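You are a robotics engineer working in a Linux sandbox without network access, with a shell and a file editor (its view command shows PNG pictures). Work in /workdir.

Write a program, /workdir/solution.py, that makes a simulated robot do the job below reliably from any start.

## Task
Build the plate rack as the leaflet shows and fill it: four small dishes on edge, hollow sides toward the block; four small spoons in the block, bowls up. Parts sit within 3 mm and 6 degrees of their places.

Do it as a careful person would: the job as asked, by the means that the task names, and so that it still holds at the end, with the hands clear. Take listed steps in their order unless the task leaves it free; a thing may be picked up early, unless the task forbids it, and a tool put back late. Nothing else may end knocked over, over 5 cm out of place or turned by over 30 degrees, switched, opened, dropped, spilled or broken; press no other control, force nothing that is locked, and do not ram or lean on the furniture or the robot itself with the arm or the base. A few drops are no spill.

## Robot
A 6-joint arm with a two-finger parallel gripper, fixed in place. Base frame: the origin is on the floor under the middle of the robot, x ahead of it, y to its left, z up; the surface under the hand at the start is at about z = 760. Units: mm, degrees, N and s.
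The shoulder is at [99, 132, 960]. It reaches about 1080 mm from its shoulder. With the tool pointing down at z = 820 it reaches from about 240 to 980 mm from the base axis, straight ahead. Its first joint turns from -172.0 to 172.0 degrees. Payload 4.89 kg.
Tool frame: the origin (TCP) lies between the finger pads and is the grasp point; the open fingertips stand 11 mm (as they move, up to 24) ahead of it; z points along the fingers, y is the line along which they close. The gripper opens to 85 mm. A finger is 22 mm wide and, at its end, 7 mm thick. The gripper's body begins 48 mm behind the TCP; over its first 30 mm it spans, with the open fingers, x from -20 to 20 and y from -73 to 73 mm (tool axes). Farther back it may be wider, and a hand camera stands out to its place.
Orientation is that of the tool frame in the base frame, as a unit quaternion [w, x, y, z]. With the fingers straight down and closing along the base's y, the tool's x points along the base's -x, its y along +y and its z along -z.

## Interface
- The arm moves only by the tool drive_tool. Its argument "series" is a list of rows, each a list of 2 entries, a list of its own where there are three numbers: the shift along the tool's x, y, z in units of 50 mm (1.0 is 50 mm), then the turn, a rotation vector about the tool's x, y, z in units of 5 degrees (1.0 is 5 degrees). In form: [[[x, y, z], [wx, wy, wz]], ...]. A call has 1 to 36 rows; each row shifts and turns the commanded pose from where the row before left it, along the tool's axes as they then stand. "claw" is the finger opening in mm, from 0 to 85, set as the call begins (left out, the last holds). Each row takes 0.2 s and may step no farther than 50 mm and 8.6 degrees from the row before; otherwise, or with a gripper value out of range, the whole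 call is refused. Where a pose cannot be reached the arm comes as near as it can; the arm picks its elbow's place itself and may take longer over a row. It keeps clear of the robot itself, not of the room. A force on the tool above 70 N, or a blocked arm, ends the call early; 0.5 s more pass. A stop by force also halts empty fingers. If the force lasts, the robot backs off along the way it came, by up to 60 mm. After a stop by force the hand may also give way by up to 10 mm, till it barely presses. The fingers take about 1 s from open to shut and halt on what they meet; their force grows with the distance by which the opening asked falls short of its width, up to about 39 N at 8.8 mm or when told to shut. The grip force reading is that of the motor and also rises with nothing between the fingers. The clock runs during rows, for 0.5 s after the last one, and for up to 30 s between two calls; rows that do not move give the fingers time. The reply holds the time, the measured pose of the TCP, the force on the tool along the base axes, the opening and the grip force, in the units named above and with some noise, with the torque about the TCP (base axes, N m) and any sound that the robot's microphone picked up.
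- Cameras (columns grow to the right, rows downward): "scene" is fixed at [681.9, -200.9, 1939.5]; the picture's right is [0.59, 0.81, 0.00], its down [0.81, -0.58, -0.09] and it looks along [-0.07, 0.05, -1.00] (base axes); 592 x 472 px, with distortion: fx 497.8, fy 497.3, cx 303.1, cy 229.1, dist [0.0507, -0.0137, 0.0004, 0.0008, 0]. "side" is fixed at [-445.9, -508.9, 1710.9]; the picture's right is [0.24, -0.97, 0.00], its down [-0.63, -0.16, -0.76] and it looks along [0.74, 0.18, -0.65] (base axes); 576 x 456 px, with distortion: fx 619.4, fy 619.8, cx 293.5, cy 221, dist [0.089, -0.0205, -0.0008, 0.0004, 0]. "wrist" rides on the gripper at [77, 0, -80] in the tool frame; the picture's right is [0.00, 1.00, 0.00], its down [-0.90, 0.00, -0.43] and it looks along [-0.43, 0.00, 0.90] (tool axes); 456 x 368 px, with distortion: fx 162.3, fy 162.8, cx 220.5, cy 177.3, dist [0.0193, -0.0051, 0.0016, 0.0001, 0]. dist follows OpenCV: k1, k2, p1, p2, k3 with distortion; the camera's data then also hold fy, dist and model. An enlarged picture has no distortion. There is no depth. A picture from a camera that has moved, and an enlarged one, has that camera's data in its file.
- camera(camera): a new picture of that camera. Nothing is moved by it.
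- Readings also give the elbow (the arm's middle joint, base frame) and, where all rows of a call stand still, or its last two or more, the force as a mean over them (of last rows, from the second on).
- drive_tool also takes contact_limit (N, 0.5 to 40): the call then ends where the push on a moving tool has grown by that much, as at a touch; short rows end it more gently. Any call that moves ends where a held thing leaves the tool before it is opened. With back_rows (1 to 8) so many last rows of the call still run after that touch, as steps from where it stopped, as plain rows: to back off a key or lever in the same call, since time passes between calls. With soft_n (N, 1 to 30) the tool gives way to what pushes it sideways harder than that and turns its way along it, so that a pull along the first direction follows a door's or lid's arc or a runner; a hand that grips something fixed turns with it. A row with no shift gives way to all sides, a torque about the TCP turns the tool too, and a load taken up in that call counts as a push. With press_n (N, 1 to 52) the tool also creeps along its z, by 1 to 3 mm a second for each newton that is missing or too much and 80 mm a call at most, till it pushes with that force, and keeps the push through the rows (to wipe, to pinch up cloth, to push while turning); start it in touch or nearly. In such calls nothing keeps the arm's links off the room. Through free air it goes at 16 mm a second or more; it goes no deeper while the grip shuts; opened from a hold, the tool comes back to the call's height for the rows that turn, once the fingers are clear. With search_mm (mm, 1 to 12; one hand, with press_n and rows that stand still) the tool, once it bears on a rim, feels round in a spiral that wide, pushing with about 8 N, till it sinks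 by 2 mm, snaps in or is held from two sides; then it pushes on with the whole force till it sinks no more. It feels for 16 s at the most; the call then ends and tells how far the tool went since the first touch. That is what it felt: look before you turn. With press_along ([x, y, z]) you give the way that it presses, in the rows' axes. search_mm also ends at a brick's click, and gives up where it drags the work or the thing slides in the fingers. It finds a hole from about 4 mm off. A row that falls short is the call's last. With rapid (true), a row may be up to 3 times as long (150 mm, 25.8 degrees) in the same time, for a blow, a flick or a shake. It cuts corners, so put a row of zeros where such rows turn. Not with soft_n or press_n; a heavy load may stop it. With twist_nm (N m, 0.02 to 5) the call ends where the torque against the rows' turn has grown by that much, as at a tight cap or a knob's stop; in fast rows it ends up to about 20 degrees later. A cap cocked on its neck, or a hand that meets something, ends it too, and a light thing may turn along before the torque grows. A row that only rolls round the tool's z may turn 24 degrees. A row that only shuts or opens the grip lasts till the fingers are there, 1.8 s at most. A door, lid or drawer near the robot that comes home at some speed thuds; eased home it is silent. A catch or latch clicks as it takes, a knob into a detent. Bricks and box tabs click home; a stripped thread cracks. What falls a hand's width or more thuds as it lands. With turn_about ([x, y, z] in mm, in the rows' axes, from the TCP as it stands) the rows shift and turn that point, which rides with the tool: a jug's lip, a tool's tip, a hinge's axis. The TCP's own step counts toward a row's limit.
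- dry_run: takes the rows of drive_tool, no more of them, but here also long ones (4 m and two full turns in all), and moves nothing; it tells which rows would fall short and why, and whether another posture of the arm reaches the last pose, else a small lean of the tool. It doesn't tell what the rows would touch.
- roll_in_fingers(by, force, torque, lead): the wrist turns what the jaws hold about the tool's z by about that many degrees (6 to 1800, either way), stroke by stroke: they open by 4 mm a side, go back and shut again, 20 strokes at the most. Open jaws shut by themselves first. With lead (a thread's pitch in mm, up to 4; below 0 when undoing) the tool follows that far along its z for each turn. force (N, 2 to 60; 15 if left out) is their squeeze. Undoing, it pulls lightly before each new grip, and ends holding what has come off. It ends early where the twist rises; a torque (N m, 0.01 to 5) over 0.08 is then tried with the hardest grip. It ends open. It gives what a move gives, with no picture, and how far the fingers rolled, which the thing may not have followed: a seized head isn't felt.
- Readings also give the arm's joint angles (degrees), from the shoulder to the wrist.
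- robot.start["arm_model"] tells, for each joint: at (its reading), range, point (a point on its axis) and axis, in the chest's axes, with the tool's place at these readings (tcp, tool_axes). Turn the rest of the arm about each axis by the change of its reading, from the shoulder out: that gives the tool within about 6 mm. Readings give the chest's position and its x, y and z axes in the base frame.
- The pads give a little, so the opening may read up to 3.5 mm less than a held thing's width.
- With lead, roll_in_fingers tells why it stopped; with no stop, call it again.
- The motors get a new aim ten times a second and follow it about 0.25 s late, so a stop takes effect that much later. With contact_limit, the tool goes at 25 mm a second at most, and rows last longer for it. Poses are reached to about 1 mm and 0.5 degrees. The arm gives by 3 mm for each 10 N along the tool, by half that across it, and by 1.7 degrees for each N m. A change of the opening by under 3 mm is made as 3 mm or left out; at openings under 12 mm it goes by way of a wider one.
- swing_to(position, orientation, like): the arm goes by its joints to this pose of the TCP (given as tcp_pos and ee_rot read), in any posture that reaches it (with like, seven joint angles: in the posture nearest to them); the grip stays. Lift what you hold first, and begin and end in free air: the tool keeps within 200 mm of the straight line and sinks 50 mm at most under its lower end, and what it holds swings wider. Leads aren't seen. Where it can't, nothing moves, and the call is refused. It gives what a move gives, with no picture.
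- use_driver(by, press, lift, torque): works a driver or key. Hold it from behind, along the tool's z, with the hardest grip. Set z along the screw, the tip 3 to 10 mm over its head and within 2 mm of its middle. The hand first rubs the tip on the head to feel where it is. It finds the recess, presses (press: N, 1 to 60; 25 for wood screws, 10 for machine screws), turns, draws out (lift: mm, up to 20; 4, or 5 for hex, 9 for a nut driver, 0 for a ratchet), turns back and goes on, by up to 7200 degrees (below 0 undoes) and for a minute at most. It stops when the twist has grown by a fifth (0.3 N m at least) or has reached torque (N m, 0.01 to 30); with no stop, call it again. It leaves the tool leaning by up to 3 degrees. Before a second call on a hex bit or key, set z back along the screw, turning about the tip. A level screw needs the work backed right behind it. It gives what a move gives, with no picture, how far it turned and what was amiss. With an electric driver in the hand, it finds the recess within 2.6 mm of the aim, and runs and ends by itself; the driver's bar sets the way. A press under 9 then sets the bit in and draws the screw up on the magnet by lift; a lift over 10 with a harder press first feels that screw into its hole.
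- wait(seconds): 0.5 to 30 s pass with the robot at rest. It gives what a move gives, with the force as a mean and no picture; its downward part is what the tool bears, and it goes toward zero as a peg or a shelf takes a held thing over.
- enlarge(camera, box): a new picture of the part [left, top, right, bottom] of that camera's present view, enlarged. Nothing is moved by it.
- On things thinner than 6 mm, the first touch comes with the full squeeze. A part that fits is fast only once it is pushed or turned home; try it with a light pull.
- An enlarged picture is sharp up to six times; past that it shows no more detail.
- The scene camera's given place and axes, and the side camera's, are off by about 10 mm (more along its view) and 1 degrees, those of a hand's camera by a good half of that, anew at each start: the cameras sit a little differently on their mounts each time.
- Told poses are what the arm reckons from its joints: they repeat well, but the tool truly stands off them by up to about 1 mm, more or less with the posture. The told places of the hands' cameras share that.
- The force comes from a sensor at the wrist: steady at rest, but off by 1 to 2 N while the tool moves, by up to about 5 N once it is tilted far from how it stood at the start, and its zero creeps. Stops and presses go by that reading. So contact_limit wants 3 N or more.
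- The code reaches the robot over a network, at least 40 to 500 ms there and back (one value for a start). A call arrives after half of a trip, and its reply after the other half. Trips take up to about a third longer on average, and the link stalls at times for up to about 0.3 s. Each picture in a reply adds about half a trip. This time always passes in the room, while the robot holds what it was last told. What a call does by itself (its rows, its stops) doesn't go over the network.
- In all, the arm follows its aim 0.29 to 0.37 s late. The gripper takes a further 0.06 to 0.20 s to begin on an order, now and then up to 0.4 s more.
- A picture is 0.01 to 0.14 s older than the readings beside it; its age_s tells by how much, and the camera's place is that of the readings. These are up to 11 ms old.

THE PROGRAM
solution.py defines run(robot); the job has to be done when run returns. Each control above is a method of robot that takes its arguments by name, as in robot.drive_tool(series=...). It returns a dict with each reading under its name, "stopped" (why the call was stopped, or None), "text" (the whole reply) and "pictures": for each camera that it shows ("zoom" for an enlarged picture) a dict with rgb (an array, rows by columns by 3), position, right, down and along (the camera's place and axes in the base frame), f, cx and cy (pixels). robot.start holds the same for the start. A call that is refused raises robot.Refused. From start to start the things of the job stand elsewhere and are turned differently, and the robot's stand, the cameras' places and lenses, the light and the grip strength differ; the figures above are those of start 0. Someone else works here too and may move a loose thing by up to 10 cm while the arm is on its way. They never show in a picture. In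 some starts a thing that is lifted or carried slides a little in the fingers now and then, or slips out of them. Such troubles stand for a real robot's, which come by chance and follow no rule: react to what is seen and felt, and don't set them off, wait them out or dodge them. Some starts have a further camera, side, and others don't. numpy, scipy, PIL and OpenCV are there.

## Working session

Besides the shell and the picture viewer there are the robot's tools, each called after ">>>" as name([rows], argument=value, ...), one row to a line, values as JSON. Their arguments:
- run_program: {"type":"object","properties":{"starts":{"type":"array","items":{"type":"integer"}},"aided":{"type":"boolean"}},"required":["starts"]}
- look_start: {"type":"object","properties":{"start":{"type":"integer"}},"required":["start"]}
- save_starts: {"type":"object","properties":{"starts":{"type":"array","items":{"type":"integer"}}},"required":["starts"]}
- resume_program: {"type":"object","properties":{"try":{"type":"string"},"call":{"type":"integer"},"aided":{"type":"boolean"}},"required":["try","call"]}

Start 0 reads:
clock: 0.0
tcp_pos: [637.5, -31.7, 1094.6]
ee_rot: [-0.001, 0.0, 1.0, 0.0]
wrist_force: [0.0, 0.0, 0.0]
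moment: [0.0, 0.0, 0.0]
width: 85.1
grip_force: 0.1
joint angles: [-16.5, 9.9, 0.0, 86.2, 96.0, 90.0, -16.6]
elbow: [132.0, -14.0, 1378.9]
chest position: [-0.1, 0.1, 960.1]
chest axes: [[1.0, 0.0, 0.0], [0.0, 1.0, 0.0], [0.0, 0.0, 1.0]]
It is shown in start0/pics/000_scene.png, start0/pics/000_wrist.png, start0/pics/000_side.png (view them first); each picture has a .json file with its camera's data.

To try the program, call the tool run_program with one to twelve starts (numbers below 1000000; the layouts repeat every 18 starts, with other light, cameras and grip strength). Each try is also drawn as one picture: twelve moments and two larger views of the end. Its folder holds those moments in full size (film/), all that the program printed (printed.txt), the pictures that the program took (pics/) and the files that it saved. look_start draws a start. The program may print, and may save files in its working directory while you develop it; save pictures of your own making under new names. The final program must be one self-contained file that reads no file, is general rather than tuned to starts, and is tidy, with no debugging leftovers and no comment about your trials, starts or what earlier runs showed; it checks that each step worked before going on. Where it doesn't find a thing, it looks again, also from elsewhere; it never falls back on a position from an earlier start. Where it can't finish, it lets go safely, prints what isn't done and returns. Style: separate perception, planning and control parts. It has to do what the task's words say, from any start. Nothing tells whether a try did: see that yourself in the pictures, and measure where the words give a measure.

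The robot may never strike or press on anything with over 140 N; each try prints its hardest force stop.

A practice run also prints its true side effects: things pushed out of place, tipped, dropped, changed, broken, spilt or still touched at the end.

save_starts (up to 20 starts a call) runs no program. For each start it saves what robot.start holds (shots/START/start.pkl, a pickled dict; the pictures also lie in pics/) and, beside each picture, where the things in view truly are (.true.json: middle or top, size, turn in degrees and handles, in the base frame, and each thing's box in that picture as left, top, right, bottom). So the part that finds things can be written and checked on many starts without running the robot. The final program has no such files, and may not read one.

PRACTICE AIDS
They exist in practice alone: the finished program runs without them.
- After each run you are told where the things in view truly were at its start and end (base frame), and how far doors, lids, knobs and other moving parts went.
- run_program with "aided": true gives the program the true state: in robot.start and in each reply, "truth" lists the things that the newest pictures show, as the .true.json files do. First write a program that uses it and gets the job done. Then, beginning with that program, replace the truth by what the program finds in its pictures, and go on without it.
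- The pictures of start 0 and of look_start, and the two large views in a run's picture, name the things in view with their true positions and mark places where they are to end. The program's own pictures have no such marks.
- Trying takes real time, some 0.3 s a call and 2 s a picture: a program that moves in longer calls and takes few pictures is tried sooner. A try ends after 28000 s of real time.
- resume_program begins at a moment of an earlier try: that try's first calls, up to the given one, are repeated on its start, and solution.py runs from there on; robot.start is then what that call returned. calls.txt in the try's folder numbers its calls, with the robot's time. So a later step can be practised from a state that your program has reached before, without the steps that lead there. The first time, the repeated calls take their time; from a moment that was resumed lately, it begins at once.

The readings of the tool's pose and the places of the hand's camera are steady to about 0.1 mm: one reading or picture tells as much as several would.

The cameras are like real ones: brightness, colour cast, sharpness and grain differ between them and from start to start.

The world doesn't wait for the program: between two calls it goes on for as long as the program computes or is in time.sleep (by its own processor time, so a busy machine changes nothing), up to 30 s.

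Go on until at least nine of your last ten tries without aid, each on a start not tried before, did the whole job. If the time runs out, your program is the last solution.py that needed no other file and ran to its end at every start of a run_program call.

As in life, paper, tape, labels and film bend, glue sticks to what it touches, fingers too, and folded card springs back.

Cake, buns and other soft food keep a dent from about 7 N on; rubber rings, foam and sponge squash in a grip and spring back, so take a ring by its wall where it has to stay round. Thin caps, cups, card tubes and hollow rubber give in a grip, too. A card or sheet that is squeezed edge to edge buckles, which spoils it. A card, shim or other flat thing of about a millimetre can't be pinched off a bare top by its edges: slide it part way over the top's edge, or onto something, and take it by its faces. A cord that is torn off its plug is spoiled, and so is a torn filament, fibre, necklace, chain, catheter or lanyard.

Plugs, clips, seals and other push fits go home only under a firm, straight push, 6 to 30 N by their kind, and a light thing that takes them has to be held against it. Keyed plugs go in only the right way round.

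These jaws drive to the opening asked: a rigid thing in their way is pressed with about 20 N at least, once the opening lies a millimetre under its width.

```bash
cd /workdir; ls -laR . | head -60; nproc; free -g; python3 -c "import cv2, scipy, numpy; print(cv2.__version__, scipy.__version__, numpy.__version__)"; python3 --version; pip list 2>/dev/null
```

```text
.:
total 16
drwxr-xr-x  4 agent agent 4096 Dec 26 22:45 .
drwxr-xr-x 22 root  root  4096 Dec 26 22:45 ..
drwxr-xr-x  2 agent agent 4096 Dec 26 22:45 pics
drwxr-xr-x  3 agent agent 4096 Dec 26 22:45 start0

./pics:
total 8
drwxr-xr-x 2 agent agent 4096 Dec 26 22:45 .
drwxr-xr-x 4 agent agent 4096 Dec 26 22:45 ..

./start0:
total 12
drwxr-xr-x 3 agent agent 4096 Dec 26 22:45 .
drwxr-xr-x 4 agent agent 4096 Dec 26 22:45 ..
drwxr-xr-x 2 agent agent 4096 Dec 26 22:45 pics

./start0/pics:
total 1092
drwxr-xr-x 2 agent agent   4096 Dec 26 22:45 .
drwxr-xr-x 3 agent agent   4096 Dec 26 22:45 ..
-rw-r--r-- 1 agent agent    273 Jan  1  1970 000_scene.json
-rw-r--r-- 1 agent agent 424837 Jan  1  1970 000_scene.png
-rw-r--r-- 1 agent agent    276 Jan  1  1970 000_side.json
-rw-r--r-- 1 agent agent 426939 Jan  1  1970 000_side.png
-rw-r--r-- 1 agent agent    270 Jan  1  1970 000_wrist.json
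-rw-r--r-- 1 agent agent 238863 Jan  1  1970 000_wrist.png
2
               total        used        free      shared  buff/cache   available
Mem:               3           0           3           0           0           3
Swap:              0           0           0
4.12.0 1.16.1 2.3.5
Python 3.13.15
```

View /workdir/start0/pics/000_scene.png

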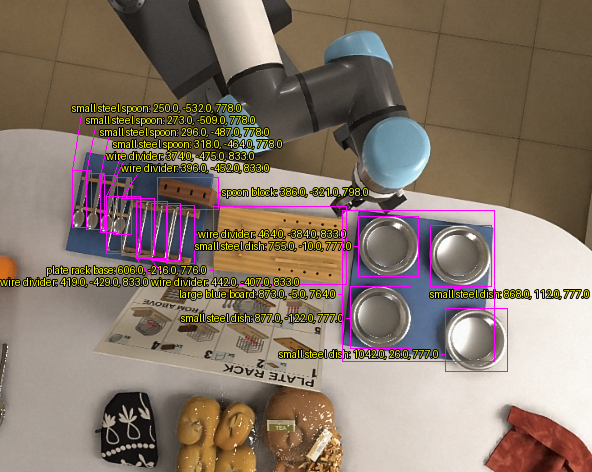

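View /workdir/start0/pics/000_wrist.png

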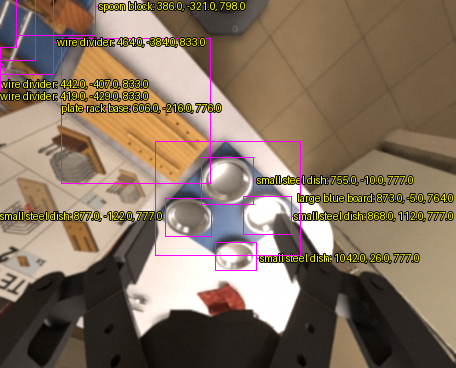

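View /workdir/start0/pics/000_side.png

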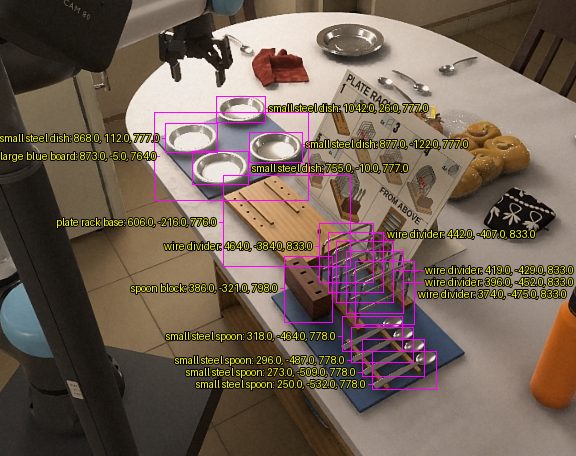

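>>> save_starts(starts=[0,1,2,3,4,5,6,7,8,9,10,11,12,13,14,15,16,17])

```text
shots/0: start.pkl, pics/000_scene.true.json, pics/000_wrist.true.json, pics/000_side.true.json
shots/1: start.pkl, pics/000_scene.true.json, pics/000_wrist.true.json, pics/000_side.true.json
shots/2: start.pkl, pics/000_scene.true.json, pics/000_wrist.true.json, pics/000_side.true.json
shots/3: start.pkl, pics/000_scene.true.json, pics/000_wrist.true.json, pics/000_side.true.json
shots/4: start.pkl, pics/000_scene.true.json, pics/000_wrist.true.json, pics/000_side.true.json
shots/5: start.pkl, pics/000_scene.true.json, pics/000_wrist.true.json, pics/000_side.true.json
shots/6: start.pkl, pics/000_scene.true.json, pics/000_wrist.true.json, pics/000_side.true.json
shots/7: start.pkl, pics/000_scene.true.json, pics/000_wrist.true.json, pics/000_side.true.json
shots/8: start.pkl, pics/000_scene.true.json, pics/000_wrist.true.json, pics/000_side.true.json
shots/9: start.pkl, pics/000_scene.true.json, pics/000_wrist.true.json, pics/000_side.true.json
shots/10: start.pkl, pics/000_scene.true.json, pics/000_wrist.true.json, pics/000_side.true.json
shots/11: start.pkl, pics/000_scene.true.json, pics/000_wrist.true.json, pics/000_side.true.json
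shots/12: start.pkl, pics/000_scene.true.json, pics/000_wrist.true.json, pics/000_side.true.json
shots/13: start.pkl, pics/000_scene.true.json, pics/000_wrist.true.json, pics/000_side.true.json
shots/14: start.pkl, pics/000_scene.true.json, pics/000_wrist.true.json, pics/000_side.true.json
shots/15: start.pkl, pics/000_scene.true.json, pics/000_wrist.true.json, pics/000_side.true.json
shots/16: start.pkl, pics/000_scene.true.json, pics/000_wrist.true.json, pics/000_side.true.json
shots/17: start.pkl, pics/000_scene.true.json, pics/000_wrist.true.json, pics/000_side.true.json
```

```bash
cd /workdir; cat start0/pics/*.json; ls -R shots | head -40; cat shots/0/pics/*scene.true.json
```

```text
{"position": [681.9, -200.9, 1939.5], "right": [0.5861, 0.8102, 0.0], "down": [0.8071, -0.5839, -0.0876], "along": [-0.071, 0.0513, -0.9962], "f": 497.8, "cx": 303.1, "cy": 229.1, "fy": 497.3, "dist": [0.0507, -0.0137, 0.0004, 0.0008, 0], "model": "radial", "age_s": 0.027}{"position": [-445.9, -508.9, 1710.9], "right": [0.2426, -0.9701, 0.0], "down": [-0.6308, -0.1578, -0.7598], "along": [0.7371, 0.1843, -0.6502], "f": 619.4, "cx": 293.5, "cy": 221.0, "fy": 619.8, "dist": [0.089, -0.0205, -0.0008, 0.0004, 0], "model": "radial", "age_s": 0.025}{"position": [559.7, -31.9, 1175.0], "right": [-0.0021, 1.0, 0.0006], "down": [0.9027, 0.0016, 0.4303], "along": [0.4303, 0.0014, -0.9027], "f": 162.3, "cx": 220.5, "cy": 177.3, "fy": 162.8, "dist": [0.0193, -0.0051, 0.0016, 0.0001, 0], "model": "radial", "age_s": 0.02}shots:
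0
1
10
11
12
13
14
15
16
17
2
3
4
5
6
7
8
9

shots/0:
pics
start.pkl

shots/0/pics:
000_scene.json
000_scene.png
000_scene.true.json
000_side.json
000_side.png
000_side.true.json
000_wrist.json
000_wrist.png
000_wrist.true.json

shots/1:
pics
start.pkl

shots/1/pics:
{"time_s": 0.0, "things": [{"name": "plate rack base", "centre": [606.0, -216.0, 776.0], "size": [300.0, 150.0, 32.0], "yaw": -131.0, "tilt": 0, "foot_top_z": [760.0, 792.0], "box": [213, 206, 346, 284]}, {"name": "wire divider", "centre": [464.0, -384.0, 833.0], "size": [6.0, 124.0, 130.0], "yaw": -135.0, "tilt": 3, "foot_top_z": [768.0, 898.0], "box": [166, 205, 194, 263]}, {"name": "wire divider", "centre": [442.0, -407.0, 833.0], "size": [6.0, 124.0, 130.0], "yaw": -135.0, "tilt": 3, "foot_top_z": [768.0, 898.0], "box": [151, 203, 180, 260]}, {"name": "wire divider", "centre": [419.0, -429.0, 833.0], "size": [6.0, 124.0, 130.0], "yaw": -135.0, "tilt": 3, "foot_top_z": [768.0, 898.0], "box": [136, 201, 167, 258]}, {"name": "wire divider", "centre": [396.0, -452.0, 833.0], "size": [6.0, 124.0, 130.0], "yaw": -135.0, "tilt": 3, "foot_top_z": [768.0, 898.0], "box": [121, 198, 154, 255]}, {"name": "wire divider", "centre": [374.0, -475.0, 833.0], "size": [6.0, 124.0, 130.0], "yaw": -135.0, "tilt": 3, "foot_top_z": [768.0, 898.0], "box": [106, 196, 140, 253]}, {"name": "small steel dish", "centre": [868.0, 112.0, 777.0], "size": [141.0, 141.0, 18.0], "yaw": 47.0, "tilt": 0, "foot_top_z": [768.0, 786.0], "box": [430, 225, 491, 286]}, {"name": "small steel dish", "centre": [755.0, -10.0, 777.0], "size": [141.0, 141.0, 18.0], "yaw": 47.0, "tilt": 0, "foot_top_z": [768.0, 786.0], "box": [358, 216, 418, 276]}, {"name": "small steel dish", "centre": [1042.0, 26.0, 777.0], "size": [141.0, 141.0, 18.0], "yaw": 57.0, "tilt":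 0, "foot_top_z": [768.0, 786.0], "box": [445, 308, 507, 371]}, {"name": "small steel dish", "centre": [877.0, -122.0, 777.0], "size": [141.0, 141.0, 18.0], "yaw": 47.0, "tilt": 0, "foot_top_z": [768.0, 786.0], "box": [350, 286, 411, 348]}, {"name": "spoon block", "centre": [386.0, -321.0, 798.0], "size": [40.0, 120.0, 60.0], "yaw": -48.0, "tilt": 0, "foot_top_z": [768.0, 828.0], "box": [157, 177, 218, 209]}, {"name": "small steel spoon", "centre": [318.0, -464.0, 778.0], "size": [26.0, 136.0, 6.0], "yaw": -135.0, "tilt": 0, "foot_top_z": [775.0, 781.0], "box": [113, 177, 131, 234]}, {"name": "small steel spoon", "centre": [296.0, -487.0, 778.0], "size": [26.0, 136.0, 6.0], "yaw": -135.0, "tilt": 0, "foot_top_z": [775.0, 781.0], "box": [100, 175, 117, 232]}, {"name": "small steel spoon", "centre": [273.0, -509.0, 778.0], "size": [26.0, 136.0, 6.0], "yaw": -135.0, "tilt": 0, "foot_top_z": [775.0, 781.0], "box": [86, 173, 104, 229]}, {"name": "small steel spoon", "centre": [250.0, -532.0, 778.0], "size": [26.0, 136.0, 6.0], "yaw": -135.0, "tilt": 0, "foot_top_z": [775.0, 781.0], "box": [72, 170, 91, 227]}, {"name": "large blue board", "centre": [873.0, -5.0, 764.0], "size": [320.0, 320.0, 8.0], "yaw": -133.0, "tilt": 0, "foot_top_z": [760.0, 768.0], "box": [342, 210, 494, 361]}]}
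```

```bash
cd /workdir; python3 -c "
import pickle, json
d=pickle.load(open('shots/0/start.pkl','rb'))
for k,v in d.items():
    if k=='pictures':
        for c,p in v.items(): print(c,{a:(b if a!='rgb' else b.shape) for a,b in p.items()})
    else: print(k,v)
for s in range(18):
    t=json.load(open(f'shots/{s}/pics/000_scene.true.json'))
    d=pickle.load(open(f'shots/{s}/start.pkl','rb'))
    print('---',s,d['tcp_pos'],d['ee_rot'], d['pictures']['scene']['position'], d['pictures']['scene']['rgb'].shape, d['arm_model'].keys() if isinstance(d['arm_model'],dict) else '')
    for x in t['things']: print('  ',x['name'],x['centre'],x['size'],x['yaw'],x['tilt'])
" | head -150
python3 -c "
from PIL import Image
ims=[Image.open(f'/workdir/shots/{s}/pics/000_scene.png') for s in range(18)]
print([i.size for i in ims])
for k in range(3):
    W=Image.new('RGB',(592*3,472*2))
    for i in range(6): W.paste(ims[k*6+i],((i%3)*592,(i//3)*472))
    W.save(f'/workdir/pics/m{k}.png')
"
```

```text
stopped None
text clock: 0.0
tcp_pos: [637.5, -31.7, 1094.6]
ee_rot: [-0.001, 0.0, 1.0, 0.0]
wrist_force: [0.0, 0.0, 0.0]
moment: [0.0, 0.0, 0.0]
width: 85.1
grip_force: 0.1
joint angles: [-16.5, 9.9, 0.0, 86.2, 96.0, 90.0, -16.6]
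elbow: [132.0, -14.0, 1378.9]
chest position: [-0.1, 0.1, 960.1]
chest axes: [[1.0, 0.0, 0.0], [0.0, 1.0, 0.0], [0.0, 0.0, 1.0]]
clock 0.0
tcp_pos [637.5, -31.7, 1094.6]
ee_rot [-0.001, 0.0, 1.0, 0.0]
wrist_force [0.0, 0.0, 0.0]
moment [0.0, 0.0, 0.0]
width 85.1
grip_force 0.1
joint angles [-16.5, 9.9, 0.0, 86.2, 96.0, 90.0, -16.6]
elbow [132.0, -14.0, 1378.9]
chest position [-0.1, 0.1, 960.1]
chest axes [[1.0, 0.0, 0.0], [0.0, 1.0, 0.0], [0.0, 0.0, 1.0]]
scene {'position': array([ 681.9, -200.9, 1939.5]), 'right': array([0.5861, 0.8102, 0.    ]), 'down': array([ 0.8071, -0.5839, -0.0876]), 'along': array([-0.071 ,  0.0513, -0.9962]), 'f': 497.8, 'cx': 303.1, 'cy': 229.1, 'fy': 497.3, 'dist': array([ 0.0507, -0.0137,  0.0004,  0.0008,  0.    ]), 'model': 'radial', 'age_s': 0.027, 'rgb': (472, 592, 3)}
wrist {'position': array([ 559.7,  -31.9, 1175. ]), 'right': array([-2.1e-03,  1.0e+00,  6.0e-04]), 'down': array([0.9027, 0.0016, 0.4303]), 'along': array([ 0.4303,  0.0014, -0.9027]), 'f': 162.3, 'cx': 220.5, 'cy': 177.3, 'fy': 162.8, 'dist': array([ 0.0193, -0.0051,  0.0016,  0.0001,  0.    ]), 'model': 'radial', 'age_s': 0.02, 'rgb': (368, 456, 3)}
side {'position': array([-445.9, -508.9, 1710.9]), 'right': array([ 0.2426, -0.9701,  0.    ]), 'down': array([-0.6308, -0.1578, -0.7598]), 'along': array([ 0.7371,  0.1843, -0.6502]), 'f': 619.4, 'cx': 293.5, 'cy': 221.0, 'fy': 619.8, 'dist': array([ 0.089 , -0.0205, -0.0008,  0.0004,  0.    ]), 'model': 'radial', 'age_s': 0.025, 'rgb': (456, 576, 3)}
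arm_model {'at': [-16.54, 9.95, 0.0, 86.16, 95.99, 90.04, -16.56], 'range': [[-170.0, 170.0], [-95.0, 112.0], [0.0, 0.0], [2.0, 164.0], [-66.0, 273.0], [-170.0, 170.0], [-175.0, 175.0]], 'point': [[60.0, 0.0, 0.0], [99.3, 132.3, 0.0], [99.3, 132.3, 0.0], [132.4, -14.2, 418.6], [506.0, -125.2, 376.9], [542.2, -3.4, 376.9], [637.8, -31.9, 276.7]], 'axis': [[0.0, 0.0, 1.0], [0.2847, 0.9586, 0.0], [0.0, 0.0, 0.0], [0.2847, 0.9586, 0.0], [-0.2847, -0.9586, 0.0], [-0.9586, 0.2847, 0.002], [-0.0021, -0.0001, -1.0]], 'slides': [False, False, False, False, False, False, False], 'tcp': [637.5, -31.9, 134.7], 'tool_axes': [[-1.0, -0.0004, 0.0021], [-0.0004, 1.0, -0.0001], [-0.0021, -0.0001, -1.0]]}
--- 0 [637.5, -31.7, 1094.6] [-0.001, 0.0, 1.0, 0.0] [ 681.9 -200.9 1939.5] (472, 592, 3) dict_keys(['at', 'range', 'point', 'axis', 'slides', 'tcp', 'tool_axes'])
   plate rack base [606.0, -216.0, 776.0] [300.0, 150.0, 32.0] -131.0 0
   wire divider [464.0, -384.0, 833.0] [6.0, 124.0, 130.0] -135.0 3
   wire divider [442.0, -407.0, 833.0] [6.0, 124.0, 130.0] -135.0 3
   wire divider [419.0, -429.0, 833.0] [6.0, 124.0, 130.0] -135.0 3
   wire divider [396.0, -452.0, 833.0] [6.0, 124.0, 130.0] -135.0 3
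   wire divider [374.0, -475.0, 833.0] [6.0, 124.0, 130.0] -135.0 3
   small steel dish [868.0, 112.0, 777.0] [141.0, 141.0, 18.0] 47.0 0
   small steel dish [755.0, -10.0, 777.0] [141.0, 141.0, 18.0] 47.0 0
   small steel dish [1042.0, 26.0, 777.0] [141.0, 141.0, 18.0] 57.0 0
   small steel dish [877.0, -122.0, 777.0] [141.0, 141.0, 18.0] 47.0 0
   spoon block [386.0, -321.0, 798.0] [40.0, 120.0, 60.0] -48.0 0
   small steel spoon [318.0, -464.0, 778.0] [26.0, 136.0, 6.0] -135.0 0
   small steel spoon [296.0, -487.0, 778.0] [26.0, 136.0, 6.0] -135.0 0
   small steel spoon [273.0, -509.0, 778.0] [26.0, 136.0, 6.0] -135.0 0
   small steel spoon [250.0, -532.0, 778.0] [26.0, 136.0, 6.0] -135.0 0
   large blue board [873.0, -5.0, 764.0] [320.0, 320.0, 8.0] -133.0 0
--- 1 [293.4, -556.7, 1016.2] [0.0, 0.002, 1.0, 0.0] [ 260.8  -31.  1896.1] (472, 592, 3) dict_keys(['at', 'range', 'point', 'axis', 'slides', 'tcp', 'tool_axes'])
   plate rack base [533.0, -216.0, 776.0] [300.0, 150.0, 32.0] -138.0 0
   wire divider [394.0, -384.0, 833.0] [6.0, 124.0, 130.0] -135.0 3
   wire divider [371.0, -407.0, 833.0] [6.0, 124.0, 130.0] -135.0 3
   wire divider [348.0, -429.0, 833.0] [6.0, 124.0, 130.0] -135.0 3
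   wire divider [326.0, -452.0, 833.0] [6.0, 124.0, 130.0] -135.0 3
   wire divider [303.0, -475.0, 833.0] [6.0, 124.0, 130.0] -135.0 3
   small steel dish [800.0, 118.0, 777.0] [141.0, 141.0, 18.0] 54.0 0
   small steel dish [702.0, -15.0, 777.0] [141.0, 141.0, 18.0] 54.0 0
   small steel dish [995.0, 7.0, 777.0] [141.0, 141.0, 18.0] 132.0 0
   small steel dish [836.0, -114.0, 777.0] [141.0, 141.0, 18.0] 54.0 0
   spoon block [267.0, -337.0, 798.0] [40.0, 120.0, 60.0] -45.0 0
   small steel spoon [248.0, -464.0, 778.0] [26.0, 136.0, 6.0] -135.0 0
   small steel spoon [225.0, -487.0, 778.0] [26.0, 136.0, 6.0] -135.0 0
   small steel spoon [202.0, -509.0, 778.0] [26.0, 136.0, 6.0] -135.0 0
   small steel spoon [180.0, -532.0, 778.0] [26.0, 136.0, 6.0] -135.0 0
   small blue board [279.0, -442.0, 771.0] [310.0, 240.0, 22.0] -135.0 0
--- 2 [556.4, 68.6, 1027.6] [0.0, 0.0, 1.0, 0.0] [ 389.  -302.4 1928.2] (472, 592, 3) dict_keys(['at', 'range', 'point', 'axis', 'slides', 'tcp', 'tool_axes'])
   plate rack base [526.0, -202.0, 776.0] [300.0, 150.0, 32.0] -144.0 0
   wire divider [394.0, -384.0, 833.0] [6.0, 124.0, 130.0] -135.0 3
   wire divider [371.0, -407.0, 833.0] [6.0, 124.0, 130.0] -135.0 3
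   wire divider [348.0, -429.0, 833.0] [6.0, 124.0, 130.0] -135.0 3
   wire divider [326.0, -452.0, 833.0] [6.0, 124.0, 130.0] -135.0 3
   wire divider [303.0, -475.0, 833.0] [6.0, 124.0, 130.0] -135.0 3
   small steel dish [800.0, 118.0, 777.0] [141.0, 141.0, 18.0] 45.0 0
   small steel dish [683.0, 0.0, 777.0] [141.0, 141.0, 18.0] 45.0 0
   small steel dish [1005.0, 10.0, 777.0] [141.0, 141.0, 18.0] -126.0 0
   small steel dish [859.0, -168.0, 777.0] [141.0, 141.0, 18.0] 48.0 8
   spoon block [267.0, -337.0, 798.0] [40.0, 120.0, 60.0] -45.0 0
   small steel spoon [248.0, -464.0, 778.0] [26.0, 136.0, 6.0] -135.0 0
   small steel spoon [225.0, -487.0, 778.0] [26.0, 136.0, 6.0] -135.0 0
   small steel spoon [202.0, -509.0, 778.0] [26.0, 136.0, 6.0] -135.0 0
   small steel spoon [180.0, -532.0, 778.0] [26.0, 136.0, 6.0] -135.0 0
   large blue board [801.0, 0.0, 764.0] [320.0, 320.0, 8.0] -135.0 0
--- 3 [488.9, -265.3, 1054.6] [0.0, 0.0, 1.0, 0.0] [ 801.9 -431.2 1871.2] (472, 592, 3) dict_keys(['at', 'range', 'point', 'axis', 'slides', 'tcp', 'tool_axes'])
   plate rack base [544.0, -233.0, 776.0] [300.0, 150.0, 32.0] -135.0 0
   wire divider [394.0, -384.0, 833.0] [6.0, 124.0, 130.0] -135.0 3
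   wire divider [371.0, -407.0, 833.0] [6.0, 124.0, 130.0] -135.0 3
   wire divider [348.0, -429.0, 833.0] [6.0, 124.0, 130.0] -135.0 3
   wire divider [326.0, -452.0, 833.0] [6.0, 124.0, 130.0] -135.0 3
   wire divider [303.0, -475.0, 833.0] [6.0, 124.0, 130.0] -135.0 3
   small steel dish [811.0, 118.0, 777.0] [141.0, 141.0, 18.0] 46.0 0
   small steel dish [696.0, -1.0, 777.0] [141.0, 141.0, 18.0] 46.0 0
   small steel dish [986.0, -35.0, 777.0] [141.0, 141.0, 18.0] -113.0 0
   small steel dish [838.0, -145.0, 777.0] [141.0, 141.0, 18.0] 53.0 0
   spoon block [342.0, -253.0, 796.0] [40.0, 120.0, 60.0] -66.0 6
   small steel spoon [248.0, -464.0, 778.0] [26.0, 136.0, 6.0] -135.0 0
   small steel spoon [225.0, -487.0, 778.0] [26.0, 136.0, 6.0] -135.0 0
   small steel spoon [202.0, -509.0, 778.0] [26.0, 136.0, 6.0] -135.0 0
   small steel spoon [180.0, -532.0, 778.0] [26.0, 136.0, 6.0] -135.0 0
   plate rack leaflet [626.0, -413.0, 893.0] [420.0, 193.0, 265.0] -135.0 0
--- 4 [515.9, 152.2, 1080.6] [0.0, 0.0, 1.0, 0.0] [ 847.7 -264.8 1929.2] (472, 592, 3) dict_keys(['at', 'range', 'point', 'axis', 'slides', 'tcp', 'tool_axes'])
   plate rack base [651.0, -339.0, 776.0] [300.0, 150.0, 32.0] -135.0 0
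   wire divider [500.0, -490.0, 833.0] [6.0, 124.0, 130.0] -135.0 3
   wire divider [477.0, -513.0, 833.0] [6.0, 124.0, 130.0] -135.0 3
   wire divider [454.0, -536.0, 833.0] [6.0, 124.0, 130.0] -135.0 3
   wire divider [432.0, -558.0, 833.0] [6.0, 124.0, 130.0] -135.0 3
   wire divider [409.0, -581.0, 833.0] [6.0, 124.0, 130.0] -135.0 3
   small steel dish [926.0, 21.0, 777.0] [141.0, 141.0, 18.0] 43.0 0
   small steel dish [804.0, -92.0, 777.0] [141.0, 141.0, 18.0] 43.0 0
   small steel dish [1085.0, -74.0, 777.0] [141.0, 141.0, 18.0] -145.0 0
   small steel dish [957.0, -231.0, 777.0] [141.0, 141.0, 18.0] 52.0 0
   spoon block [491.0, -296.0, 790.0] [40.0, 120.0, 60.0] 101.0 0
   small steel spoon [354.0, -570.0, 778.0] [26.0, 136.0, 6.0] -135.0 0
   small steel spoon [331.0, -593.0, 778.0] [26.0, 136.0, 6.0] -135.0 0
   small steel spoon [308.0, -615.0, 778.0] [26.0, 136.0, 6.0] -135.0 0
   small steel spoon [286.0, -638.0, 778.0] [26.0, 136.0, 6.0] -135.0 0
--- 5 [554.8, 75.3, 1030.5] [-0.001, 0.001, 1.0, 0.001] [ 739.1  -95.6 1891.4] (472, 592, 3) dict_keys(['at', 'range', 'point', 'axis', 'slides', 'tcp', 'tool_axes'])
   plate rack base [643.0, -330.0, 776.0] [300.0, 150.0, 32.0] -137.0 0
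   wire divider [500.0, -490.0, 833.0] [6.0, 124.0, 130.0] -135.0 3
   wire divider [477.0, -513.0, 833.0] [6.0, 124.0, 130.0] -135.0 3
   wire divider [454.0, -536.0, 833.0] [6.0, 124.0, 130.0] -135.0 3
   wire divider [432.0, -558.0, 833.0] [6.0, 124.0, 130.0] -135.0 3
   wire divider [409.0, -581.0, 833.0] [6.0, 124.0, 130.0] -135.0 3
   small steel dish [929.0, 10.0, 777.0] [141.0, 141.0, 18.0] 46.0 0
   small steel dish [814.0, -109.0, 777.0] [141.0, 141.0, 18.0] 46.0 0
   small steel dish [1048.0, -105.0, 777.0] [141.0, 141.0, 18.0] 46.0 0
   small steel dish [984.0, -290.0, 776.0] [141.0, 141.0, 18.0] -141.0 9
   spoon block [381.0, -417.0, 798.0] [40.0, 120.0, 60.0] 162.0 0
   small steel spoon [353.0, -570.0, 778.0] [26.0, 136.0, 6.0] -135.0 0
   small steel spoon [331.0, -593.0, 778.0] [26.0, 136.0, 6.0] -135.0 0
   small steel spoon [308.0, -615.0, 778.0] [26.0, 136.0, 6.0] -135.0 0
   small steel spoon [286.0, -638.0, 778.0] [26.0, 136.0, 6.0] -135.0 0
--- 6 [473.4, -165.5, 1041.1] [0.0, 0.0, 1.0, -0.001] [ 666.8 -446.8 1897.4] (472, 592, 3) dict_keys(['at', 'range', 'point', 'axis', 'slides', 'tcp', 'tool_axes'])
   plate rack base [509.0, -269.0, 776.0] [300.0, 150.0, 32.0] -135.0 0
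   wire divider [358.0, -420.0, 833.0] [6.0, 124.0, 130.0] -135.0 3
   wire divider [336.0, -442.0, 833.0] [6.0, 124.0, 130.0] -135.0 3
   wire divider [313.0, -465.0, 833.0] [6.0, 124.0, 130.0] -135.0 3
   wire divider [290.0, -487.0, 833.0] [6.0, 124.0, 130.0] -135.0 3
   wire divider [268.0, -510.0, 833.0] [6.0, 124.0, 130.0] -135.0 3
   small steel dish [765.0, 73.0, 777.0] [141.0, 141.0, 18.0] 45.0 0
   small steel dish [648.0, -44.0, 777.0] [141.0, 141.0, 18.0] 45.0 0
   small steel dish [938.0, -48.0, 777.0] [141.0, 141.0, 18.0] 80.0 0
   small steel dish [798.0, -208.0, 777.0] [141.0, 141.0, 18.0] -124.0 0
   spoon block [344.0, -240.0, 790.0] [40.0, 120.0, 60.0] 110.0 0
   small steel spoon [212.0, -499.0, 778.0] [26.0, 136.0, 6.0] -135.0 0
   small steel spoon [189.0, -522.0, 778.0] [26.0, 136.0, 6.0] -135.0 0
   small steel spoon [167.0, -545.0, 778.0] [26.0, 136.0, 6.0] -135.0 0
   small steel spoon [144.0, -567.0, 778.0] [26.0, 136.0, 6.0] -135.0 0
   plate rack leaflet [590.0, -449.0, 893.0] [420.0, 193.0, 265.0] -135.0 0
--- 7 [509.8, 81.4, 1093.8] [0.0, 0.0, 1.0, 0.0] [ 271.1  -55.8 1863.2] (472, 592, 3) dict_keys(['at', 'range', 'point', 'axis', 'slides', 'tcp', 'tool_axes'])
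   plate rack base [580.0, -269.0, 776.0] [300.0, 150.0, 32.0] -135.0 0
   wire divider [429.0, -420.0, 833.0] [6.0, 124.0, 130.0] -135.0 3
   wire divider [406.0, -442.0, 833.0] [6.0, 124.0, 130.0] -135.0 3
   wire divider [384.0, -465.0, 833.0] [6.0, 124.0, 130.0] -135.0 3
   wire divider [361.0, -487.0, 833.0] [6.0, 124.0, 130.0] -135.0 3
[(592, 472), (592, 472), (592, 472), (592, 472), (592, 472), (592, 472), (592, 472), (592, 472), (592, 472), (592, 472), (592, 472), (592, 472), (592, 472), (592, 472), (592, 472), (592, 472), (592, 472), (592, 472)]Traceback (most recent call last):
  File "<string>", line 12, in <module>
    for x in t['things']: print('  ',x['name'],x['centre'],x['size'],x['yaw'],x['tilt'])
                          ~~~~~^^^^^^^^^^^^^^^^^^^^^^^^^^^^^^^^^^^^^^^^^^^^^^^^^^^^^^^^^
BrokenPipeError: [Errno 32] Broken pipe
```

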